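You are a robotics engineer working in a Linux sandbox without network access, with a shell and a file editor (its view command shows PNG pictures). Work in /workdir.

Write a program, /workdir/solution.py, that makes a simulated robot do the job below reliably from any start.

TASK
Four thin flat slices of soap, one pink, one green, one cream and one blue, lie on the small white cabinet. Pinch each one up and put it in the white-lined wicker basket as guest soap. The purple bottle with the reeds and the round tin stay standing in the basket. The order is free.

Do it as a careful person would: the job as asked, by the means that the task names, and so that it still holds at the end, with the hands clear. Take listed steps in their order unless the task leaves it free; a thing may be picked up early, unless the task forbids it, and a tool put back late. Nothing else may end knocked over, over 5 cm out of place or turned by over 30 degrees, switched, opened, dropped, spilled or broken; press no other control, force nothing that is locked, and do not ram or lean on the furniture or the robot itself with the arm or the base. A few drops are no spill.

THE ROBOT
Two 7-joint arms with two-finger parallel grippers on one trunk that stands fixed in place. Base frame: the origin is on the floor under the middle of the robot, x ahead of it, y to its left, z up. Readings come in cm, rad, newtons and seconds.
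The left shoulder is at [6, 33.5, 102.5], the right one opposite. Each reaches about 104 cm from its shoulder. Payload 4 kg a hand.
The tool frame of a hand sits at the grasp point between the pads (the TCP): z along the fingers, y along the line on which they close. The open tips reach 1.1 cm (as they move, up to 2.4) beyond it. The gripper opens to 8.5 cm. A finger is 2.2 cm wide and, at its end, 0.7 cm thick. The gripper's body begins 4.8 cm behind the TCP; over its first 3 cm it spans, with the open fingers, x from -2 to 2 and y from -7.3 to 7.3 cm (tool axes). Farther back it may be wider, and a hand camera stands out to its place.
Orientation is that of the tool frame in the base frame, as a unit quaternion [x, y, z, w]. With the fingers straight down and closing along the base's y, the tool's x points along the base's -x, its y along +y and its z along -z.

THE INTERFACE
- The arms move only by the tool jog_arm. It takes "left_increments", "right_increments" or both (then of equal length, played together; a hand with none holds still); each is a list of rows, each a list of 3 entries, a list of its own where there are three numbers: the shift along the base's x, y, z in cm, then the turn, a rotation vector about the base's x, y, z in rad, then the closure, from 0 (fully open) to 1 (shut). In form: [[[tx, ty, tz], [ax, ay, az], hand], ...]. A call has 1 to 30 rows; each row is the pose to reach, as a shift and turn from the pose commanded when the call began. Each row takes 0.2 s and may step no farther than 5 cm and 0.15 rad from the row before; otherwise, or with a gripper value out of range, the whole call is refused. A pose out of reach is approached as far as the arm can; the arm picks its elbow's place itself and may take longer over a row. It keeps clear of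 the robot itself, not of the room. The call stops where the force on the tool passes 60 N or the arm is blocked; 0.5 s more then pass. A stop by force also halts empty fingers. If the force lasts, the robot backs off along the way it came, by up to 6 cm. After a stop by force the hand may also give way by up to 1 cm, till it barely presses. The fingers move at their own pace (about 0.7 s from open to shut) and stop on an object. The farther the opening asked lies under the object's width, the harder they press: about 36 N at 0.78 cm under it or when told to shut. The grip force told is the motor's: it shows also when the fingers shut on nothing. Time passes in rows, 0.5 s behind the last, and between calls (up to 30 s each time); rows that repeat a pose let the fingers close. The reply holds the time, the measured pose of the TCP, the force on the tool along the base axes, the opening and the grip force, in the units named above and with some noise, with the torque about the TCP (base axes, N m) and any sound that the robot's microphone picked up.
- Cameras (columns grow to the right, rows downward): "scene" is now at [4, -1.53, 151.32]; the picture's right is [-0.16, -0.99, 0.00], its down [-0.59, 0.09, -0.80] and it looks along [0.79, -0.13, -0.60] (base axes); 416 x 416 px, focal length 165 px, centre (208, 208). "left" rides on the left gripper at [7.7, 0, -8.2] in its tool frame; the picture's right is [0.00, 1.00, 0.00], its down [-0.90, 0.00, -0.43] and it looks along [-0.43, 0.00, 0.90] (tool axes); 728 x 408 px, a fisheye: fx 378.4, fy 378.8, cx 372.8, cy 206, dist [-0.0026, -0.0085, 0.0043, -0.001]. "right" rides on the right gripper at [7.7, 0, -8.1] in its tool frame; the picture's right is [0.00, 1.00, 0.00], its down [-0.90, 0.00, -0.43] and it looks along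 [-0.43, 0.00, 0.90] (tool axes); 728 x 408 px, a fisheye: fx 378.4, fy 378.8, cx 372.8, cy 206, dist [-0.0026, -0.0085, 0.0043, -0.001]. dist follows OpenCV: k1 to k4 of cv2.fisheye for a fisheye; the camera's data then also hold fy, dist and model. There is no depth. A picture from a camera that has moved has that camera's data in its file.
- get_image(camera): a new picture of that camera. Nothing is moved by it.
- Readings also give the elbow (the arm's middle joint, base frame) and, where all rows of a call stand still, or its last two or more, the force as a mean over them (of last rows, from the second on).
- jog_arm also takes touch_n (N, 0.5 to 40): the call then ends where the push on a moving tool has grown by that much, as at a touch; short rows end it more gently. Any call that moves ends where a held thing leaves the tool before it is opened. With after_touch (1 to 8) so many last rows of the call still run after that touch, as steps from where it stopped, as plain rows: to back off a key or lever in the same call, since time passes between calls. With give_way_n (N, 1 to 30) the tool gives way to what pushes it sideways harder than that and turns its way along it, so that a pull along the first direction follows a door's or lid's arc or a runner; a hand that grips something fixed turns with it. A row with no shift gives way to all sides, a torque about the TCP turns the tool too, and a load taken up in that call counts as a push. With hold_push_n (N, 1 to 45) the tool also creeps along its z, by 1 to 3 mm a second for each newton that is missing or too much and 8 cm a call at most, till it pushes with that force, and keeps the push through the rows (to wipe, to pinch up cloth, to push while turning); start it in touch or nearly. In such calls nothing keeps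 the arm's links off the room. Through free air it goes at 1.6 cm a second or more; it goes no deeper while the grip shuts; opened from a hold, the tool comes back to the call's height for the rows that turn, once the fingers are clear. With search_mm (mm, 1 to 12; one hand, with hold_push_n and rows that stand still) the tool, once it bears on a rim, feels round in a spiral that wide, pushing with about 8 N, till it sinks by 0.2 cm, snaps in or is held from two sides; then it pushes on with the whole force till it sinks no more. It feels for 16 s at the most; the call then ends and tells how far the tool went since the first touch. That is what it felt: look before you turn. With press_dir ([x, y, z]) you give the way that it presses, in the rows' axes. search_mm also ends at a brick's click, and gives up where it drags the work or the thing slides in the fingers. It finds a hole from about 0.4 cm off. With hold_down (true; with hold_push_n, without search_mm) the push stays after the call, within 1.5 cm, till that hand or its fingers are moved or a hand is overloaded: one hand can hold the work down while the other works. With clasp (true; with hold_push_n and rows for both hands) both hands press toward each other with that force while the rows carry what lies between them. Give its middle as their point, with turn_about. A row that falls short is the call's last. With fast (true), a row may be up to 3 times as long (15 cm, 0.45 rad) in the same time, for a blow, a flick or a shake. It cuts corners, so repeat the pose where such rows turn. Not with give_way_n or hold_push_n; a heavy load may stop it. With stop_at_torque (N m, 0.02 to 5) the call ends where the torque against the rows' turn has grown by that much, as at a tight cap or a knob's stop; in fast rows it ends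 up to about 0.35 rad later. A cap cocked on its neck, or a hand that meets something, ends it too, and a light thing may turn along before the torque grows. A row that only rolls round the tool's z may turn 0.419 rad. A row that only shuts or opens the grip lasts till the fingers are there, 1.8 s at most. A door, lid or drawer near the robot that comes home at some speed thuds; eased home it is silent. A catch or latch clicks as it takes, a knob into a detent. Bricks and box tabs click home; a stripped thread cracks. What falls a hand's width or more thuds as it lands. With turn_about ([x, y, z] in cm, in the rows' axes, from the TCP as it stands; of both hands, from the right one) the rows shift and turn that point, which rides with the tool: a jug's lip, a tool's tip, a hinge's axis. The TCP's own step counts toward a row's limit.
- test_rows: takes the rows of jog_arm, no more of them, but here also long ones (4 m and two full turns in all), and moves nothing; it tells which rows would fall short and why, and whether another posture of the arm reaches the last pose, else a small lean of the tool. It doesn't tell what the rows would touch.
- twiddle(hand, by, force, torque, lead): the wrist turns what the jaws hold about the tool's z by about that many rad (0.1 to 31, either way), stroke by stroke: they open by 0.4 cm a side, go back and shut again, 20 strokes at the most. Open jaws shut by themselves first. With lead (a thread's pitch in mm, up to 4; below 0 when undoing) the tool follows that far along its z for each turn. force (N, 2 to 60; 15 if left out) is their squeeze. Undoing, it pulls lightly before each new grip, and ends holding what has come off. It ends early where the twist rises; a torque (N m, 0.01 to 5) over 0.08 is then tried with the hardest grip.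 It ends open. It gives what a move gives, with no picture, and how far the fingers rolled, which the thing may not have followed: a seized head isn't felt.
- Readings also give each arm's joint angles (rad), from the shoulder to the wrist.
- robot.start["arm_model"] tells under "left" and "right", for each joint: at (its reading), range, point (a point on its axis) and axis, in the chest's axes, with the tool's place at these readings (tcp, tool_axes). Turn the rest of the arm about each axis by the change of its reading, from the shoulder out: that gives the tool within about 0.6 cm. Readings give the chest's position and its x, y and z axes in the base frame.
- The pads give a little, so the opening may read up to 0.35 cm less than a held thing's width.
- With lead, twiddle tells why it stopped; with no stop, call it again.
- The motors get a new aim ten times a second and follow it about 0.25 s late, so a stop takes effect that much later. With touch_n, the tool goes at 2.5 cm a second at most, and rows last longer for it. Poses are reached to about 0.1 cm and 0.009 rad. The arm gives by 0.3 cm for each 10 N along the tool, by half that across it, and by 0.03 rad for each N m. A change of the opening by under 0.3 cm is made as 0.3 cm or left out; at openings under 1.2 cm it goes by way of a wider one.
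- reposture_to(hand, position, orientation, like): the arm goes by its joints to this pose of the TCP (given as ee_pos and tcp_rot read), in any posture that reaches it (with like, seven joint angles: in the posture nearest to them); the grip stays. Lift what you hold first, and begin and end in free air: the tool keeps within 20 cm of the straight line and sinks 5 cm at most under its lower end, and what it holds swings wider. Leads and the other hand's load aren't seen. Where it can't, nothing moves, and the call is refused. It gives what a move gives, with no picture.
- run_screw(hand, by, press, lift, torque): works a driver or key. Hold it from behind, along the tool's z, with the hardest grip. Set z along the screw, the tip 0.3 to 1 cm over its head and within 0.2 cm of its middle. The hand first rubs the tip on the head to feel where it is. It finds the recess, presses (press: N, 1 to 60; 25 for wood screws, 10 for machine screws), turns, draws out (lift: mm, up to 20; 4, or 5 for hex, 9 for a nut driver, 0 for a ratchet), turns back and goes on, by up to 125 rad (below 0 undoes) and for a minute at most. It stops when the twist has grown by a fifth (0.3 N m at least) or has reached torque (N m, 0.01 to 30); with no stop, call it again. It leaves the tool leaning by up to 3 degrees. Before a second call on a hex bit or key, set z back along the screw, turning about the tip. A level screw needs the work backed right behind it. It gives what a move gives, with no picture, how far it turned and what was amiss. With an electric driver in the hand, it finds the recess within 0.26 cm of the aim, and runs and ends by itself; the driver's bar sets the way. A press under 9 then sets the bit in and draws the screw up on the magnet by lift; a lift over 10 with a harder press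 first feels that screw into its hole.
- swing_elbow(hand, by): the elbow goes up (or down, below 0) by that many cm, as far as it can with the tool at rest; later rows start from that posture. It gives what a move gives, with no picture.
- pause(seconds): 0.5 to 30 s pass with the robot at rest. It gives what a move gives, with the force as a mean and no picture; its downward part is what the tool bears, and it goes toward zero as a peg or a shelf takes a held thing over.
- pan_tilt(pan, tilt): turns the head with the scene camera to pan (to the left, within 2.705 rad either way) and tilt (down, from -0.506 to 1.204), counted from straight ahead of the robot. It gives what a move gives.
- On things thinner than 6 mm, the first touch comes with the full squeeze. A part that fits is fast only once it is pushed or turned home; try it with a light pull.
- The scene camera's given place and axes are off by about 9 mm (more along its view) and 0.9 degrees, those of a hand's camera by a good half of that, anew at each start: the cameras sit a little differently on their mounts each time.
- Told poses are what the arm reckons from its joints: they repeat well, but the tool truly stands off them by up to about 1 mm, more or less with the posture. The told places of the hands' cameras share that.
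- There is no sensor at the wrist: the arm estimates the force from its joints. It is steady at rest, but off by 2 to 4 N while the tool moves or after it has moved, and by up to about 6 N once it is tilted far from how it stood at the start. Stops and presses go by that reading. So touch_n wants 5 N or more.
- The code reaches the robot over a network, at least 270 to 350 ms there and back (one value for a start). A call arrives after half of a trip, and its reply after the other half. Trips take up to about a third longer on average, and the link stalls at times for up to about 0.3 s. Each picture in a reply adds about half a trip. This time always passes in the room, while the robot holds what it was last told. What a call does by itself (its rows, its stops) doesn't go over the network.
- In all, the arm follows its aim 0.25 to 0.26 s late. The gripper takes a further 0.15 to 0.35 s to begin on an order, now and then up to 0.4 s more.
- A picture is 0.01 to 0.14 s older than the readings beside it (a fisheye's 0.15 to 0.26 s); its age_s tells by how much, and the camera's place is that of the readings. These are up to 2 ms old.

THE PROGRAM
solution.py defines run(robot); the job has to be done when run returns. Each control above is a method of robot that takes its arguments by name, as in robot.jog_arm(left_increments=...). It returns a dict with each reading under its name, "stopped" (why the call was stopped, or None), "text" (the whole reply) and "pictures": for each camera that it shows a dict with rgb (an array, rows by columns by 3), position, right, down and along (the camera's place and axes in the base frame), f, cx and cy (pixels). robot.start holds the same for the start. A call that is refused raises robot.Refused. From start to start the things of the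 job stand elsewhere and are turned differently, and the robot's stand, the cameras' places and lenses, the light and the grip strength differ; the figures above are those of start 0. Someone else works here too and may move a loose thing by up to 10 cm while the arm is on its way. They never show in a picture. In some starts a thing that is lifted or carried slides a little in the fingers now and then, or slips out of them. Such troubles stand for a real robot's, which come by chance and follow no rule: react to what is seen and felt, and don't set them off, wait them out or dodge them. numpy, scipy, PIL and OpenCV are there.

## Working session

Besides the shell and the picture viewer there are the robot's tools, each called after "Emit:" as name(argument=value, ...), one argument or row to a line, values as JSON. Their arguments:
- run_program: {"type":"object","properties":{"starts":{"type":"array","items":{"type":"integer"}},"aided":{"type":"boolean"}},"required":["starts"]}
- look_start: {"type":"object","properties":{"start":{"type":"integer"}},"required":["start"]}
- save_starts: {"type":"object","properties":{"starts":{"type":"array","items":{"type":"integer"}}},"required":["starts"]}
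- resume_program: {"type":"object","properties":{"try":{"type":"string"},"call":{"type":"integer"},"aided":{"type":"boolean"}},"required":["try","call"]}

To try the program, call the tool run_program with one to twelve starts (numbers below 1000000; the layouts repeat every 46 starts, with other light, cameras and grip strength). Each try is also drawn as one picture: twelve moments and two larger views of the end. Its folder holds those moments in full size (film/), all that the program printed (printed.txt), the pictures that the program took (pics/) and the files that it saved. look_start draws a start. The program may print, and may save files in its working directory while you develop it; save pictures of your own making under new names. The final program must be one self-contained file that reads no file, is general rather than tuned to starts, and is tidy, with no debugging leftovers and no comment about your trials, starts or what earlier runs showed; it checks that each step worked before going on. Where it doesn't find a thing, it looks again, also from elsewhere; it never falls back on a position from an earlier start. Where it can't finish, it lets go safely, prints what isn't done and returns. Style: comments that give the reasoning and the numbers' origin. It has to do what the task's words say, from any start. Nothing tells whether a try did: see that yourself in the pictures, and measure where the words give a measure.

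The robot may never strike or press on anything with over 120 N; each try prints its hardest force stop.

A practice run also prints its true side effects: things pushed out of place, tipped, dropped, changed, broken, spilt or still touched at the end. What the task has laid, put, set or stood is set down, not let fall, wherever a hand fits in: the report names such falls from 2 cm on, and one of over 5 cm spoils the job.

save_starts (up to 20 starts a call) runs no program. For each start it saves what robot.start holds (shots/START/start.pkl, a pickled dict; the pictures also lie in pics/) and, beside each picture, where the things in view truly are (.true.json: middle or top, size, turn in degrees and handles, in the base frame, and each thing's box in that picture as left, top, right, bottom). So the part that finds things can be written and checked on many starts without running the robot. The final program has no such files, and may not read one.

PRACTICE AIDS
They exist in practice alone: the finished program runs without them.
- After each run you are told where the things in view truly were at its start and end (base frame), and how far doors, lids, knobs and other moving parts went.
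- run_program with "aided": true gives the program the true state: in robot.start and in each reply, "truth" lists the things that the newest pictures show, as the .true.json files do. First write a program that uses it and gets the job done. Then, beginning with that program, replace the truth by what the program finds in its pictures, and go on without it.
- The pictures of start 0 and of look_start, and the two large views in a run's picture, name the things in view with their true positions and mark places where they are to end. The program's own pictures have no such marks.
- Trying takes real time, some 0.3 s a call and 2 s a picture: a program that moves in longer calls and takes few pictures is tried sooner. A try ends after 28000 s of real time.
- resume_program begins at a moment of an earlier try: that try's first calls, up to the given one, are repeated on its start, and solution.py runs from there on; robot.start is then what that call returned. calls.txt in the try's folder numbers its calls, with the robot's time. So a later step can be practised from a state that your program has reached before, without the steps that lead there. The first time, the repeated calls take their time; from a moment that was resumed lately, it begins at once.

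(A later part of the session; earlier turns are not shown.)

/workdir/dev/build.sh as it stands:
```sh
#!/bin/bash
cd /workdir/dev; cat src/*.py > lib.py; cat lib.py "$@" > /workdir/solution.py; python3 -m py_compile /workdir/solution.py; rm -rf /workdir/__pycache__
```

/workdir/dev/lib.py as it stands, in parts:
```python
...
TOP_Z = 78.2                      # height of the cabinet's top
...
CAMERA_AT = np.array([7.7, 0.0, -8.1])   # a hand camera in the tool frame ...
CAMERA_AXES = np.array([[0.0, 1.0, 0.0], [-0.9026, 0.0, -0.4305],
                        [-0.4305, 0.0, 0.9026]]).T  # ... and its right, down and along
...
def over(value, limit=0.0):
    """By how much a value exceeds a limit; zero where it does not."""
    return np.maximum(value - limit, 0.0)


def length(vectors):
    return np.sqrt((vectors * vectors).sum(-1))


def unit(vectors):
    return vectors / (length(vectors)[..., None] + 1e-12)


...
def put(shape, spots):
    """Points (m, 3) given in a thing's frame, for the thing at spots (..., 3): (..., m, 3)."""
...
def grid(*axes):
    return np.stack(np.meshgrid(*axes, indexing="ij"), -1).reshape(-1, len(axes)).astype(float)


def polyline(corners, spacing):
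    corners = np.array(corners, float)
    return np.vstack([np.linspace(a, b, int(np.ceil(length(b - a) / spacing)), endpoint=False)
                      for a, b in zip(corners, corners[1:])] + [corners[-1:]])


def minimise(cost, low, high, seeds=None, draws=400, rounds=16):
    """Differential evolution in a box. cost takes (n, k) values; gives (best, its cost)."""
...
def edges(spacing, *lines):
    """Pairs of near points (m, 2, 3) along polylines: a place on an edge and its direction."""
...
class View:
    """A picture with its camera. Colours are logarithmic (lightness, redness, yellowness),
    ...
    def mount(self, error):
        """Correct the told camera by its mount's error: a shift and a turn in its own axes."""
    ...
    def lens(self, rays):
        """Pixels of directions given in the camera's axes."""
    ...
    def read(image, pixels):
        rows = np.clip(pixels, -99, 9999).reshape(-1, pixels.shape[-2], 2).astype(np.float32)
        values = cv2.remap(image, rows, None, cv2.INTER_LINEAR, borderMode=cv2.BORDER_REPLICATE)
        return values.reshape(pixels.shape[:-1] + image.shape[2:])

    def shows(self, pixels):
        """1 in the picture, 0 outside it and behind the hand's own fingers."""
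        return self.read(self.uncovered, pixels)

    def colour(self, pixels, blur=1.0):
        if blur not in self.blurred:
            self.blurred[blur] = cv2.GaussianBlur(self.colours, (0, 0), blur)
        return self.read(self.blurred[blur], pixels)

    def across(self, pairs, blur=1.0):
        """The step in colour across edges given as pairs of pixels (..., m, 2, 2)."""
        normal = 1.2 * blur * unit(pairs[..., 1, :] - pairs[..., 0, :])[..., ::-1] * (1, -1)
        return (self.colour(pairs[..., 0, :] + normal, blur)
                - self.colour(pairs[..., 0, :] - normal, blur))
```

```bash
cd /workdir/dev; cat >> src/40_view.py <<'EOF'
def find_mount(views):
    """The error of a hand camera's mount, from the outline of its own open fingers."""
    turn = np.radians(np.arange(5, 76, 14))
    finger = edges(0.2, [(1.09, 4.91, 0.3), (1.09, 4.91, 0.85)],      # the pad's outer side,
                   [(1.09, 4.8, 0.92), (1.09, 4.35, 0.92)],           # its rounded end,
                   [(0.9, 4.25, 1.2), (-0.7, 4.25, 1.2)],
                   [(-1.04, 4.25, 0.6), (-1.04, 4.25, -2.2)],         # its far side,
                   [(0.75, 5.56, -2.4), (0.75, 5.56, -1.2)],          # the finger's back
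                   np.c_[np.full(6, 1.19), 5.03 + 0.58 * np.cos(turn), 0.58 * np.sin(turn) - 3.22])
    reverse = np.stack([finger[:, 0], 2 * finger[:, 0] - finger[:, 1]], 1)
    rays = (np.vstack([reverse, finger * (1, -1, 1)]).reshape(-1, 3) - CAMERA_AT) @ CAMERA_AXES
    usual = np.array([0.3, 0.3, 0.55, 0.0055, 0.0055, 0.0055])   # the stated spread of the mounts

    def cost(errors, blur):
        seen = (rays - errors[:, None, :3]) @ Rotation.from_rotvec(errors[:, 3:]).as_matrix()
        pairs = views[0].lens(seen).reshape(len(errors), -1, 2, 2)
        darker = [np.tanh(view.across(pairs, blur)[..., 0] / 0.6).mean(1) for view in views]
        return 0.002 * ((errors / usual) ** 2).sum(1) - np.mean(darker, 0)

    error = np.zeros(6)
    for blur, wide in ((4.0, (3.5, 3.5, 3.5, 0, 0, 0)), (2.0, (0.8, 0.8, 0.8, 2, 2, 2)),
                       (1.0, (0.4, 0.4, 0.3, 2, 2, 2))):
        error, _ = minimise(lambda errors: cost(errors, blur), error - usual * wide,
                            error + usual * wide, error[None], draws=1500, rounds=30)
    return error


EOF
cat > src/50_find.py <<'EOF'
# --------------------------------------------------------------------------- finding things

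def rounded(half, corner, z):
    """48 points round a level rectangle with round corners, and their outward normals."""
    square = polyline([(1, -1), (1, 1), (-1, 1), (-1, -1), (1, -1)], 2 / 12 + 1e-9)[:-1] * half
    core = np.clip(square, corner - np.array(half), np.array(half) - corner)
    normals = unit(square - core)
    return np.c_[core + corner * normals, np.full(48, z)], np.c_[normals, np.zeros(48)]


def wicker_match(view, spots, blur):
    """How well a picture shows a brown band with white above and below it at basket spots."""
    pixels, facing = [], []
    for half, height in (((7.8, 9.3), 1.3), ((8.0, 9.5), 3.4),      # wicker
                         ((8.9, 10.4), 7.0), ((8.6, 10.1), -0.3)):  # lining, cabinet
        points, normals = rounded(half, 1.5, TOP_Z + height)
        placed = put(points, spots)
        pixels.append(view.pixels(placed))
        facing.append((unit(view.eye - placed) * put(normals, spots * (0, 0, 1))).sum(-1))
    # The wicker's yellowness is about 0.6, the wooden floor's 0.2 and white's 0.
    yellow = [view.colour(row, blur)[..., 2] for row in pixels]
    shown = np.prod([view.shows(row) for row in pixels], 0)
    brown = np.clip((yellow[0] + yellow[1]) / 2, 0, 0.55) - np.maximum(abs(yellow[2]), abs(yellow[3]))
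    return (shown * over(facing[1]) * (brown - 0.05)).sum(-1)


def find_basket(views):
    """The basket's spot to about a centimetre, searched for all over the reach; or None."""
    places = grid(np.arange(-20, 110, 2.5), np.arange(-110, 110, 2.5), (TOP_Z + 2.5,))
    places = places[abs(length(places[:, :2]) - 80) < 40]
    browns = []
    for view in views:   # only places with brown just in front of them are worth a try
        front = places + 9 * unit((view.eye - places) * (1, 1, 0))
        brown = cv2.dilate(cv2.blur(view.colours[..., 2], (3, 3)), np.ones((7, 7)))
        pixels = view.pixels(front)
        browns.append(view.shows(pixels) * view.read(brown, pixels))
    places = places[np.argsort(-np.sum(over(np.array(browns), 0.3), 0))[:500]]
    # The cabinet's front faces the robot, give or take 45 degrees.
    spots = np.vstack([np.c_[places[:, :2], np.arctan2(places[:, 1], places[:, 0]) + turn]
                       for turn in np.arange(-0.8, 0.81, 0.2)])

    def cost(spots, blur=1.0):
        return -sum(wicker_match(view, spots, blur) for view in views)

    best = spots[np.concatenate([cost(part) for part in np.array_split(spots, 9)]).argmin()]
    spot, least = minimise(cost, best - (5, 5, 0.3), best + (5, 5, 0.3), best[None])
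    return spot, -least


EOF
cat > t.py <<'EOF'
import pickle,json,time,numpy as np,cv2
from lib import *
np.set_printoptions(precision=2,suppress=True,linewidth=170)
for s in range(34):
    d=pickle.load(open(f'/workdir/shots/{s}/start.pkl','rb'))
    V=[View(d['pictures'][h],8.5) for h in('left','right')]
    t0=time.time()
    for v in V: v.mount(find_mount([v]))
    V.append(View(d['pictures']['scene']))
    b,c=find_basket(V)
    t=[o for o in json.load(open(f'/workdir/shots/{s}/pics/000_scene.true.json'))['things'] if o['name']=='soap end'][3]
    print(s,b,'vs blue',b[:2]-t['centre'][:2]+(-2.5,12.2),np.array([wicker_match(v,b[None],1.)[0] for v in V]),round(time.time()-t0,1))
EOF
./build.sh; python3 t.py
```

```text
0 [71.32  4.29  0.02] vs blue [-0.18 -0.21] [1.49 1.8  1.82] 0.8
1 [70.8   8.84  0.06] vs blue [-14.5    9.04] [ 0.98  0.4  -0.16] 0.8
2 [87.18  4.83  0.02] vs blue [0.48 0.33] [3.01 1.02 0.73] 0.8
3 [86.01  4.76  0.04] vs blue [0.81 0.26] [1.85 0.   2.13] 0.8
4 [85.22  4.39  0.08] vs blue [-0.48 -0.11] [1.71 1.2  1.11] 0.8
5 [80.74  9.08  0.  ] vs blue [-0.06 -0.42] [2.03 0.83 1.29] 0.7
6 [75.16  9.4   0.01] vs blue [-0.64 -0.1 ] [ 0.86  1.12 -0.02] 0.7
7 [80.85  4.34  0.02] vs blue [-0.05 -0.16] [2.74 0.72 1.49] 0.8
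8 [75.96  5.    0.08] vs blue [-0.14  0.5 ] [2.33 0.53 1.24] 0.8
9 [82.47 -0.51  0.  ] vs blue [ 6.97 -0.81] [2.22 1.1  1.41] 0.8
10 [60.65 10.    0.04] vs blue [0.15 0.5 ] [1.71 1.78 1.39] 0.7
11 [70.15 -0.44  0.  ] vs blue [-0.65  0.06] [1.13 1.5  0.8 ] 0.7
12 [82.52  4.01  0.03] vs blue [ 0.52 -0.49] [1.39 0.43 0.65] 0.7
13 [82.09  4.29  0.04] vs blue [ 0.29 -0.21] [2.5  0.79 0.12] 0.7
14 [81.57 -0.52  0.02] vs blue [-0.13 -0.02] [0.66 0.45 0.95] 0.7
15 [81.23  7.5  -0.  ] vs blue [ 0.53 -2.  ] [ 1.83  1.33 -0.16] 0.8
16 [81.43  7.5   0.07] vs blue [ 0.63 -2.  ] [2.39 1.47 1.86] 0.8
17 [82.17  4.16 -0.03] vs blue [ 0.27 -0.34] [2.76 1.12 0.05] 0.8
18 [81.28  4.26  0.02] vs blue [-0.02 -0.24] [1.7  0.81 2.04] 0.7
19 [81.47  2.42  0.02] vs blue [ 0.57 -2.08] [2.16 1.5  0.47] 0.8
20 [83.06 -0.8   0.04] vs blue [ 2.06 -0.3 ] [-0.98  0.19  2.27] 0.7
21 [81.45  9.44  0.  ] vs blue [-0.05 -0.06] [3.12 1.22 0.69] 0.7
22 [86.86  4.73  0.02] vs blue [0.56 0.23] [2.58 0.9  2.48] 0.8
23 [76.75  4.05  0.07] vs blue [ 0.15 -0.45] [0.74 1.11 1.14] 0.8
24 [-24.86 -53.88  -2.95] vs blue [-100.86  -53.38] [0. 0. 0.] 0.8
25 [57.51 63.91  0.82] vs blue [7.81 5.31] [1.67 1.55 1.52] 0.8
26 [76.77  3.98  0.03] vs blue [ 0.37 -0.52] [1.79 0.64 1.27] 0.8
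27 [85.78  4.59  0.  ] vs blue [0.58 0.09] [ 2.72  2.28 -0.19] 0.8
28 [84.57  3.93 -0.03] vs blue [-2.13 -1.67] [2.51 1.69 0.13] 0.8
29 [87.23  4.74  0.01] vs blue [0.53 0.24] [1.2  0.83 1.11] 0.8
30 [70.46 -0.94  0.07] vs blue [-0.14 -0.44] [2.18 1.9  1.64] 0.8
31 [85.58  3.83  0.02] vs blue [ 0.28 -0.67] [2.34 1.01 2.02] 0.8
32 [81.57  9.43  0.03] vs blue [-0.13 -0.07] [2.54 1.38 1.89] 0.8
33 [79.05 -0.61  0.05] vs blue [-0.75 -0.11] [1.71 0.71 0.59] 0.8
```

```bash
cd /workdir/dev; python3 - <<'EOF'
s=open('src/50_find.py').read()
s=s[:s.index('def wicker_match')]+'''def wicker_match(view, spots):
    """How well a picture shows a brown band with white above and below it at basket spots."""
    pixels = []
    for half, height in (((7.8, 9.3), 1.3), ((8.0, 9.5), 3.4),      # wicker
                         ((8.9, 10.4), 7.0), ((8.6, 10.1), -0.3)):  # lining, cabinet
        points, normals = rounded(half, 1.5, TOP_Z + height)
        placed = put(points[::2], spots)
        pixels.append(view.pixels(placed))
    facing = over((unit(view.eye - placed) * put(normals[::2], spots * (0, 0, 1))).sum(-1))
    low, high, lining, cabinet = (view.colour(row) for row in pixels)
    # Wicker is about 0.6 darker and 0.6 yellower than white; the wooden floor only 0.2 yellower.
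    darker = lining[..., 0] - (low + high)[..., 0] / 2
    yellower = (low + high)[..., 2] / 2 - np.maximum(lining[..., 2], cabinet[..., 2])
    brown = np.clip(np.minimum(yellower, 2 * darker), 0, 0.5) - abs(lining - cabinet)[..., 2] / 2
    return (np.prod([view.shows(row) for row in pixels], 0) * facing * (brown - 0.05)).sum(-1)


def best_places(cost, candidates, wide, count, **effort):
    """Refine the best few candidates that lie apart: a list of (values, cost), best first."""
    costs = np.concatenate([cost(candidates[i:i + 500]) for i in range(0, len(candidates), 500)])
    found = []
    for _ in range(count):
        best = candidates[costs.argmin()]
        costs[length(candidates[:, :2] - best[:2]) < 1.5 * wide[0]] = np.inf
        found.append(minimise(cost, best - wide, best + wide, best[None], **effort))
    return sorted(found, key=lambda pair: pair[1])


def find_basket(views):
    """The basket's spot to about a centimetre, searched for all over the reach; or None."""
    spots = grid(np.arange(0, 110, 2.0), np.arange(-110, 110, 3.0), np.linspace(-0.6, 0.6, 5))
    spots = spots[abs(length(spots[:, :2]) - 80) < 35]
    spots[:, 2] += np.arctan2(spots[:, 1], spots[:, 0])   # its long side faces the robot, roughly
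    spot, cost = best_places(lambda spots: -sum(wicker_match(view, spots) for view in views),
                             spots, (3, 4, 0.25), 4, draws=200, rounds=8)[0]
    return spot, -cost


'''
open('src/50_find.py','w').write(s)
s=open('t.py').read().replace("b[None],1.)","b[None])"); open('t.py','w').write(s)
EOF
./build.sh; python3 t.py | awk '{printf "%s | ", $0} NR%2==0{print ""}' | sed 's/  */ /g; s/vs blue//g'
```

```text
0 [71.26 4.38 0.02]  [-0.24 -0.12] [0.76 0.82 0.82] 0.8 | 1 [71.39 -0.8 0.07]  [-13.91 -0.6 ] [0.74 0.44 0.15] 0.8 | 
2 [87.22 4.58 0.08]  [0.52 0.08] [1.29 0.65 0.29] 0.8 | 3 [85.82 6.6 0.02]  [0.62 2.1 ] [1.01 0. 1.05] 0.8 | 
4 [85.13 4.68 0.03]  [-0.57 0.18] [0.96 0.57 0.33] 0.8 | 5 [80.71 9.15 0.01]  [-0.09 -0.35] [1.13 0.41 0.67] 0.8 | 
6 [75.9 9.31 0.09]  [ 0.1 -0.19] [ 1.13 0.61 -0.74] 0.8 | 7 [80.83 4.36 0.03]  [-0.07 -0.14] [1.33 0.38 0.6 ] 0.8 | 
8 [75.89 4.49 0.03]  [-0.21 -0.01] [1.09 0.32 0.53] 0.8 | 9 [82.36 -0.21 0.04]  [ 6.86 -0.51] [1.12 0.5 0.48] 0.8 | 
10 [60.77 9.18 0.05]  [ 0.27 -0.32] [0.78 0.88 0.71] 0.8 | 11 [69.76 -0.57 0.03]  [-1.04 -0.07] [0.28 0.67 0.57] 0.8 | 
12 [82.65 4.03 0.05]  [ 0.65 -0.47] [0.8 0.16 0.44] 0.8 | 13 [82.05 4.44 0.01]  [ 0.25 -0.06] [ 1.19 0.51 -0.14] 0.8 | 
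14 [81.41 -0.37 0.07]  [-0.29 0.13] [0.52 0.31 0.45] 0.8 | 15 [81.18 9.68 0.03]  [0.48 0.18] [ 0.98 0.69 -0.36] 0.8 | 
16 [81.3 9.21 0.07]  [ 0.5 -0.29] [1.25 0.86 1.02] 0.8 | 17 [82.08 4.19 -0.05]  [ 0.18 -0.31] [ 1.25 0.48 -0.01] 0.8 | 
18 [81.24 4.23 0.02]  [-0.06 -0.27] [0.74 0.39 0.95] 0.8 | 19 [81.5 3.98 0. ]  [ 0.6 -0.52] [1.19 0.82 0.21] 0.8 | 
20 [83.57 -0.72 0.06]  [ 2.57 -0.22] [-0.66 -0.01 1.27] 0.8 | 21 [81.4 9.51 0. ]  [-0.1 0.01] [1.46 0.62 0.29] 0.8 | 
22 [86.84 4.75 0.02]  [0.54 0.25] [1.15 0.5 1.19] 0.8 | 23 [76.79 4.07 0.07]  [ 0.19 -0.43] [0.69 0.65 0.78] 0.8 | 
24 [ 0.82 -111.84 -2.4 ]  [ -75.18 -111.34] [0. 0. 0.] 0.8 | 25 [57.47 63.83 0.82]  [7.77 5.23] [0.72 0.67 0.67] 0.8 | 
26 [76.83 4.25 -0. ]  [ 0.43 -0.25] [0.94 0.51 0.7 ] 0.8 | 27 [85.96 4.25 0.04]  [ 0.76 -0.25] [ 1.13 1. -0.15] 0.8 | 
28 [84.46 3.8 -0.05]  [-2.24 -1.8 ] [ 1.17 0.91 -0.19] 0.8 | 29 [87.28 4.24 0.05]  [ 0.58 -0.26] [0.66 0.52 0.86] 0.8 | 
30 [70.35 -0.17 0.02]  [-0.25 0.33] [1.15 0.87 0.61] 0.8 | 31 [85.56 3.86 0.02]  [ 0.26 -0.64] [1.07 0.54 0.95] 0.8 | 
32 [81.51 10.02 0.05]  [-0.19 0.52] [1.22 0.6 0.97] 0.8 | 33 [78.68 0.15 0.07]  [-1.12 0.65] [0.46 0.34 0.47] 0.8 | 
```

```bash
cd /workdir && ls . dev dev/src runs && cat dev/build.sh && cat dev/src/10_head.py
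```

```text
.:
dev
pics
runs
shots
solution.py
start0

dev:
ba.py
base.py
build.sh
cam.py
fingerfit.py
kin.py
lib.py
mont.py
plan0.py
simplan.py
src
t.py
truth_job.py
x0left.npy

dev/src:
10_head.py
20_model.py
30_plan.py
40_view.py
50_find.py

runs:
002_start1
004_start0
005_start0
006_start0
007_start0
007_start2
#!/bin/bash
cd /workdir/dev; cat src/*.py > lib.py; cat lib.py "$@" > /workdir/solution.py; python3 -m py_compile /workdir/solution.py; rm -rf /workdir/__pycache__
"""Pinch four slices of soap off the cabinet and lay them in the wicker basket.

The hand cameras find the cabinet's top, the basket, the tin, the bottle and the
slices. Every pose is then planned against a model of these things and of the
hand: the basket is barely wider than the hand and slides under about 2 N, which
is less than the arm can feel, so only geometry can keep the hand off it.

Lengths are in cm, angles in rad, and places in the base frame. A "spot" is
(x, y, yaw) of a thing that stands or lies level.
"""
from functools import lru_cache

import cv2
import numpy as np
from scipy.spatial.transform import Rotation

# Sizes of the furniture and of the things. Where they stand is found anew each time.
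TOP_Z = 78.2                      # height of the cabinet's top
TOP_HALF = (10.15, 19.3)          # its half depth (towards the wall) and half width
BASKET_HALF = (8.5, 10.0)         # outside; the short way points towards the wall
BASKET_INSIDE = (8.0, 9.5)
FLOOR_Z = TOP_Z + 0.5             # the basket's floor
RIM_Z = TOP_Z + 8.8
TIN_RADIUS, TIN_HALF = 4.4, 1.4   # the tin stands on its edge
TIN_Z = FLOOR_Z + 4.2             # height of its axis
BOTTLE_RADIUS = 2.2
REEDS_Z = TOP_Z + 24.5            # where the reeds end
FLOWER_RADIUS = 3.8               # the flower among them, about the bottle's axis
FLOWER_Z, FLOWER_HALF = TOP_Z + 16.9, 3.4
SLICE = np.array([4.0, 2.6, 1.0])
COLOURS = ("pink", "green", "cream", "blue")

OPEN = 8.5                        # widest opening of a gripper
DOWN = np.diag([-1.0, 1.0, -1.0])  # tool axes with the fingers straight down
UP = np.array([0.0, 0.0, 1.0])
CAMERA_AT = np.array([7.7, 0.0, -8.1])   # a hand camera in the tool frame ...
CAMERA_AXES = np.array([[0.0, 1.0, 0.0], [-0.9026, 0.0, -0.4305],
                        [-0.4305, 0.0, 0.9026]]).T  # ... and its right, down and along


class Trouble(Exception):
    """A step could not be planned or did not work."""


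# --------------------------------------------------------------------------- geometry

def wrap(angle, period=2 * np.pi):
    return (angle + period / 2) % period - period / 2


def over(value, limit=0.0):
    """By how much a value exceeds a limit; zero where it does not."""
    return np.maximum(value - limit, 0.0)


def length(vectors):
    return np.sqrt((vectors * vectors).sum(-1))


def unit(vectors):
    return vectors / (length(vectors)[..., None] + 1e-12)


def local(points, spot):
    """The x and y of points in the frame of a spot."""
    x, y = points[..., 0] - spot[0], points[..., 1] - spot[1]
    c, s = np.cos(spot[2]), np.sin(spot[2])
    return c * x + s * y, c * y - s * x


def put(shape, spots):
    """Points (m, 3) given in a thing's frame, for the thing at spots (..., 3): (..., m, 3)."""
    shape, spots = np.asarray(shape, float), np.asarray(spots, float)[..., None, :]
    c, s = np.cos(spots[..., 2]), np.sin(spots[..., 2])
    x = spots[..., 0] + c * shape[..., 0] - s * shape[..., 1]
    y = spots[..., 1] + s * shape[..., 0] + c * shape[..., 1]
    return np.stack([x, y, np.broadcast_to(shape[..., 2], x.shape)], -1)


def both(a, b):
    """Signed distance to a solid bounded at right angles by two surfaces at distances a, b."""
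    return np.sqrt(over(a) ** 2 + over(b) ** 2) + np.minimum(np.maximum(a, b), 0.0)


def off_rectangle(points, spot, half):
    """Signed level distance from a rectangle."""
    x, y = local(points, spot)
    return both(abs(x) - half[0], abs(y) - half[1])


def grid(*axes):
    return np.stack(np.meshgrid(*axes, indexing="ij"), -1).reshape(-1, len(axes)).astype(float)


def polyline(corners, spacing):
    corners = np.array(corners, float)
    return np.vstack([np.linspace(a, b, int(np.ceil(length(b - a) / spacing)), endpoint=False)
                      for a, b in zip(corners, corners[1:])] + [corners[-1:]])


def minimise(cost, low, high, seeds=None, draws=400, rounds=16):
    """Differential evolution in a box. cost takes (n, k) values; gives (best, its cost)."""
    random = np.random.default_rng(0)
    low, high = np.array(low, float), np.array(high, float)
    values = random.uniform(low, high, (draws, len(low)))
    if seeds is not None:
        values = np.vstack([values, np.clip(seeds, low, high)])
    costs = np.concatenate([cost(values[i:i + 500]) for i in range(0, len(values), 500)])
    for _ in range(rounds):
        keep = np.argsort(costs)[:24]
        values, costs = values[keep], costs[keep]
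        a, b, c = (values[random.integers(0, n, 120)] for n in (8, 24, 24))
        new = np.clip(a + random.uniform(0.3, 1.1, (120, 1)) * (b - c), low, high)
        values, costs = np.vstack([values, new]), np.concatenate([costs, cost(new)])
    return values[costs.argmin()], float(costs.min())
```

```bash
cd /workdir && cat dev/src/20_model.py
```

```text
# --------------------------------------------------------------------------- hand and room
# A "pose" of a hand is six numbers: the TCP, the lean of the fingers from straight down
# (a level rotation vector) and the spin about them. The spin is not wrapped, so a straight
# line between two poses never turns the last joint across its stop.

def axes_of(poses):
    flat = poses.reshape(-1, 6)
    turn = (Rotation.from_rotvec(flat[:, 3:] * (1, 1, 0))
            * Rotation.from_rotvec(flat[:, 3:] * (0, 0, 1)))
    return (turn.as_matrix() @ DOWN).reshape(poses.shape[:-1] + (3, 3))


def tilted(yaw, roll, pitch):
    """Tool axes. Pitch turns about the closing line; roll lifts one finger over the other."""
    return Rotation.from_euler("ZXY", np.stack([yaw, roll, pitch], -1)).as_matrix() @ DOWN


def carried(shape, poses):
    """Points (m, 3) of the tool frame, for the tool at poses (..., 6): (..., m, 3)."""
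    return shape @ np.swapaxes(axes_of(poses), -1, -2) + poses[..., None, :3]


def shifted(poses, shift):
    return np.concatenate([poses[..., :3] + shift, poses[..., 3:]], -1)


def link(gap):
    """Sideways and forward extent of a finger's 5.71 cm parallel link (a Robotiq 2F-85)."""
    side = 3.76 - (OPEN - gap) / 2
    return side, np.sqrt(5.71 ** 2 - side ** 2)


def tip_reach(gap):
    """How far the tips lie beyond the TCP: 1.1 cm when open, 2.5 cm when nearly shut."""
    return link(gap)[1] - 3.2


@lru_cache(maxsize=None)
def hand_points(gap):
    """Points on the hand's surface in the tool frame, close together on the fingers."""
    side, forward = link(gap)
    tip, pad = tip_reach(gap), gap / 2
    swing = np.arctan2(*link(OPEN)) - np.arctan2(side, forward) - 0.13
    pivot = np.array([3.06, -8.3])
    knuckle = pivot + 3.18 * np.array([np.cos(swing), np.sin(swing)])
    joint = pivot + (side, forward)
    outlines = [  # half thickness in x and outline in (y, z)
        (1.1, [(pad, tip - 3.75), (pad, tip), (pad + 0.7, tip), (pad + 0.7, tip - 3.75)]),
        (0.8, [(pad + 0.8, tip), (pad + 1.3, tip - 0.6), (pad + 1.4, tip - 3.0),
               joint + (0.3, 0.6)]),                                  # back of the finger
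        (1.35, [joint + (0.3, 0.6), joint + (0.65, 0), knuckle + (0.65, 0),
                knuckle - (0, 0.65)]),                                # outer link
        (1.95, [(side + 0.7, forward - 7.7), (side + 1.3, forward - 7.1),
                (side + 1.9, forward - 7.7), (1.9, -7.7)]),           # inner link
        (2.0, [(0, -4.8), (2.3, -5.2), (4.2, -8.2), (3.6, -9.8)])]    # palm
    parts = []
    for half, corners in outlines:
        y, z = polyline(corners, 0.8).T
        parts += [np.c_[np.full(len(y), x), sign * y, z] for x in (-half, half) for sign in (-1, 1)]
    turn = np.linspace(0, 2 * np.pi, 16, endpoint=False)
    for z in (-9.8, -12, -15, -18, -21, -24, -28, -32):               # flange and wrist
        radius = np.interp(-z, (20, 28), (3.7, 4.8))
        parts.append(np.c_[radius * np.cos(turn), radius * np.sin(turn), np.full(16, z)])
    parts.append(grid((-5.4, -4.2, -3), (-2, -0.7, 0.7, 2), (-12, -8)))        # box on the back
    parts.append(grid((4, 6.8), np.linspace(-4.6, 4.6, 5), (-15.7, -13.5)))    # bar on the wrist
    parts.append(grid((-1.6, 0, 1.6), (-1.3, 0, 1.3), (-2.7, 0)) @ CAMERA_AXES.T + CAMERA_AT)
    return np.vstack(parts)


SLICE_POINTS = grid(np.linspace(-0.5, 0.5, 5), (-0.5, 0, 0.5), (-0.5, 0.5)) * SLICE


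class Room:
    """What is known of the things: spots of the top, basket, tin and bottle, and the slices."""

    def __init__(self):
        self.top = self.basket = self.tin = self.bottle = None
        self.slices = {}   # colour: x, y, yaw and the height of what it lies on

    def in_basket(self, colour):
        return (colour in self.slices
                and off_rectangle(self.slices[colour], self.basket, BASKET_INSIDE) < 0)

    def off_tin(self, points):
        x, y = local(points, self.tin)
        return both(np.hypot(x, over(points[..., 2], TIN_Z)) - TIN_RADIUS, abs(y) - TIN_HALF)

    def off_bottle(self, points):
        radius, z = length(points[..., :2] - self.bottle[:2]), points[..., 2]
        return np.minimum(both(radius - BOTTLE_RADIUS, z - REEDS_Z),
                          both(radius - FLOWER_RADIUS, abs(z - FLOWER_Z) - FLOWER_HALF))

    def off_slices(self, points, but=None):
        distance = np.full(points.shape[:-1], 50.0)
        for colour, spot in self.slices.items():
            if colour != but:
                distance = np.minimum(distance, both(off_rectangle(points, spot, SLICE / 2),
                                                     points[..., 2] - spot[3] - SLICE[2]))
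        return distance

    def off_top(self, points):
        if self.top is None:
            return points[..., 2] - TOP_Z
        return both(off_rectangle(points, self.top, TOP_HALF), points[..., 2] - TOP_Z)

    def clearance(self, points, inside=False):
        """Distance from all that stands up. With inside, the basket's hollow is the only
        free space under its rim; otherwise the basket counts as a solid block."""
        z = points[..., 2]
        if self.basket is None:
            return z - REEDS_Z
        if self.top is None:
            # Only the basket is known: the reeds may be anywhere in it, the wall right behind.
            block = both(off_rectangle(points, self.basket, BASKET_HALF), z - REEDS_Z)
            wall = BASKET_HALF[0] - local(points, self.basket)[0]
            return np.minimum(np.minimum(block, wall), z - RIM_Z)
        if inside:
            # A graze of the lining does no harm, while the tin may tip: pass nearer the lining.
            lining = both(-off_rectangle(points, self.basket, BASKET_INSIDE), z - RIM_Z)
            basket = np.minimum(lining + 0.45, self.off_tin(points))
        else:
            basket = both(off_rectangle(points, self.basket, BASKET_HALF), z - RIM_Z - 0.2)
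        # The wall is right behind the cabinet. The washbasin begins 8 cm to its right, with
        # toothbrushes on its back ledge, and clothes hang from 26 cm to its left.
        x, y = local(points, self.top)
        wall, clothes = TOP_HALF[0] + 0.3 - x, TOP_HALF[1] + 26 - y
        basin = both(y + TOP_HALF[1] + 8, z - TOP_Z - 5)
        brushes = both(both(y + TOP_HALF[1] + 10, -x), z - TOP_Z - 25)
        return np.minimum.reduce([basket, self.off_bottle(points), wall, clothes, basin, brushes])


class Arm:
    """One arm: what it can reach, and its moves."""

    def __init__(self, robot, name):
        self.robot, self.name = robot, name
        self.side = 1 if name == "left" else -1
        model = robot.start["arm_model"][name]
        joints = np.array(model["point"] + [model["tcp"]])
        self.shoulder = joints[1] + robot.start["chest position"]
        self.upper, self.fore, self.hand = length(np.diff(joints[[1, 3, 5, 7]], axis=0))
        self.reply = robot.start
        self.opening = self.gap   # the opening last asked for
        self.held = None          # points of the held slice in the tool frame
        # The told TCP and the told camera differ by a small fixed shift. Things are measured
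        # by the camera, so the TCP's readings are brought into line with it.
        self.bias = np.zeros(3)
        camera = robot.start["pictures"][name]["position"]
        self.bias = np.clip(camera - carried(CAMERA_AT[None], self.pose)[0], -0.3, 0.3)

    def reading(self, key):
        return self.reply[f"{self.name}_{key}"]

    @property
    def gap(self):
        return float(self.reading("finger_gap"))

    @property
    def pose(self):
        axes = Rotation.from_quat(self.reading("tcp_rot")).as_matrix()
        place = np.array(self.reading("ee_pos")) + self.bias
        return self.poses_for(place[None], axes[None], self.reading("joint angles")[6])[0]

    def poses_for(self, places, axes, last_joint=0.0):
        """Poses from TCPs and tool axes, with the spin that has the last joint nearest a value."""
        fingers = axes[:, :, 2]
        lean = unit(np.cross(-UP, fingers)) * np.arccos(np.clip(-fingers[:, 2:], -1, 1))
        rest = Rotation.from_rotvec(-lean).as_matrix() @ axes @ DOWN
        poses = np.c_[places, lean[:, :2], np.arctan2(rest[:, 1, 0], rest[:, 0, 0])]
        turns = np.round((self.posture(poses)[3] - last_joint) / (2 * np.pi))
        poses[:, 5] += self.side * 2 * np.pi * turns
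        return poses

    def posture(self, poses):
        """Wrist, elbow, the wrist's bend and the last joint's angle, with the elbow on top."""
        axes = axes_of(poses)
        fingers, closing = axes[..., 2], axes[..., 1]
        wrist = poses[..., :3] - self.hand * fingers
        way = unit(wrist - self.shoulder)
        span = np.clip(length(wrist - self.shoulder), 25, self.upper + self.fore)[..., None]
        out = (span ** 2 + self.upper ** 2 - self.fore ** 2) / (2 * span)
        elbow = (self.shoulder + out * way
                 + np.sqrt(over(self.upper ** 2 - out ** 2)) * unit(UP - way * way[..., 2:]))
        forearm = unit(wrist - elbow)
        bend = np.arccos(np.clip((forearm * fingers).sum(-1), -1, 1))
        hinge = unit(np.cross(forearm, fingers))
        twist = np.arctan2((np.cross(closing, hinge) * fingers).sum(-1), (closing * hinge).sum(-1))
        rough = poses[..., 5] - np.arctan2(way[..., 1], way[..., 0])
        return wrist, elbow, bend, np.pi - self.side * (rough + wrap(twist - rough))

    def strain(self, poses, room):
        """Zero where the arm takes the poses with ease; else about the cm that are lacking."""
        wrist, elbow, bend, last = self.posture(poses)
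        span = length(wrist - self.shoulder)
        forearm = np.stack([wrist + share * (elbow - wrist) for share in (0, 0.3, 0.6)])
        # Keep off a straight elbow, a straight wrist and the stops (2.04 and 3.05 rad).
        return (over(span, self.upper + self.fore - 0.7) + over(30 - span)
                + 10 * (over(bend, 1.9) + over(0.35 - bend) + over(abs(last), 2.8))
                + over(7 - room.clearance(forearm).min(0)))

    def shape(self):
        """Points of the hand as it now is, with what it holds."""
        points = hand_points(round(float(np.clip(self.gap, 0, OPEN)), 1))
        return points if self.held is None else np.vstack([points, self.held])

    def jog(self, poses, **options):
        """One call of jog_arm, with a row for each pose."""
        now = self.pose
        turns = Rotation.from_matrix(axes_of(poses) @ axes_of(now).T).as_rotvec()
        closure = float(np.clip(1 - self.opening / OPEN, 0, 1))
        rows = [[(pose - now)[:3].tolist(), turn.tolist(), closure]
                for pose, turn in zip(poses, turns)]
        self.reply = self.robot.jog_arm(**{f"{self.name}_increments": rows}, **options)
        return self.reply["stopped"]

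    def move(self, *corners, step=2.5):
        """Go through poses in straight lines, about step cm a row, easing in and out."""
        path = np.array([self.pose, *corners])
        moves = np.diff(path, axis=0)
        turn = length(moves[:, 3:5]) + abs(moves[:, 5])
        marks = np.r_[0, np.cumsum(np.maximum(length(moves[:, :3]) / step, turn / 0.12) + 1e-6)]
        count = int(np.ceil(marks[-1])) + 2
        pace = np.minimum(np.minimum(np.arange(count), np.arange(count)[::-1]) + 1, 3)
        at = np.cumsum(pace) / pace.sum() * marks[-1]
        rows = np.stack([np.interp(at, marks, column) for column in path.T], -1)
        for part in np.array_split(rows, int(np.ceil(count / 24))):   # under half a turn a call
            stopped = self.jog(part)
            miss = self.pose - part[-1]
            if length(miss[:3]) > 0.6 or length(miss[3:]) > 0.05:
                raise Trouble(f"the {self.name} hand fell short ({stopped or 'out of reach'})")

    def feel_down(self, depth):
        """Sink slowly till the hand or its load touches; tells whether it did."""
        # 0.1 cm a row and the 0.25 s lag add about 4 N to the 6 N that count as a touch.
        now, count = self.pose, min(30, int(np.ceil(depth / 0.1)))
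        rows = np.linspace(now, shifted(now, -depth * UP), count + 1)[1:]
        return bool(self.jog(rows, touch_n=6))

    def grip(self, opening):
        self.opening = opening
        self.jog(np.repeat(self.pose[None], 3, 0))
```

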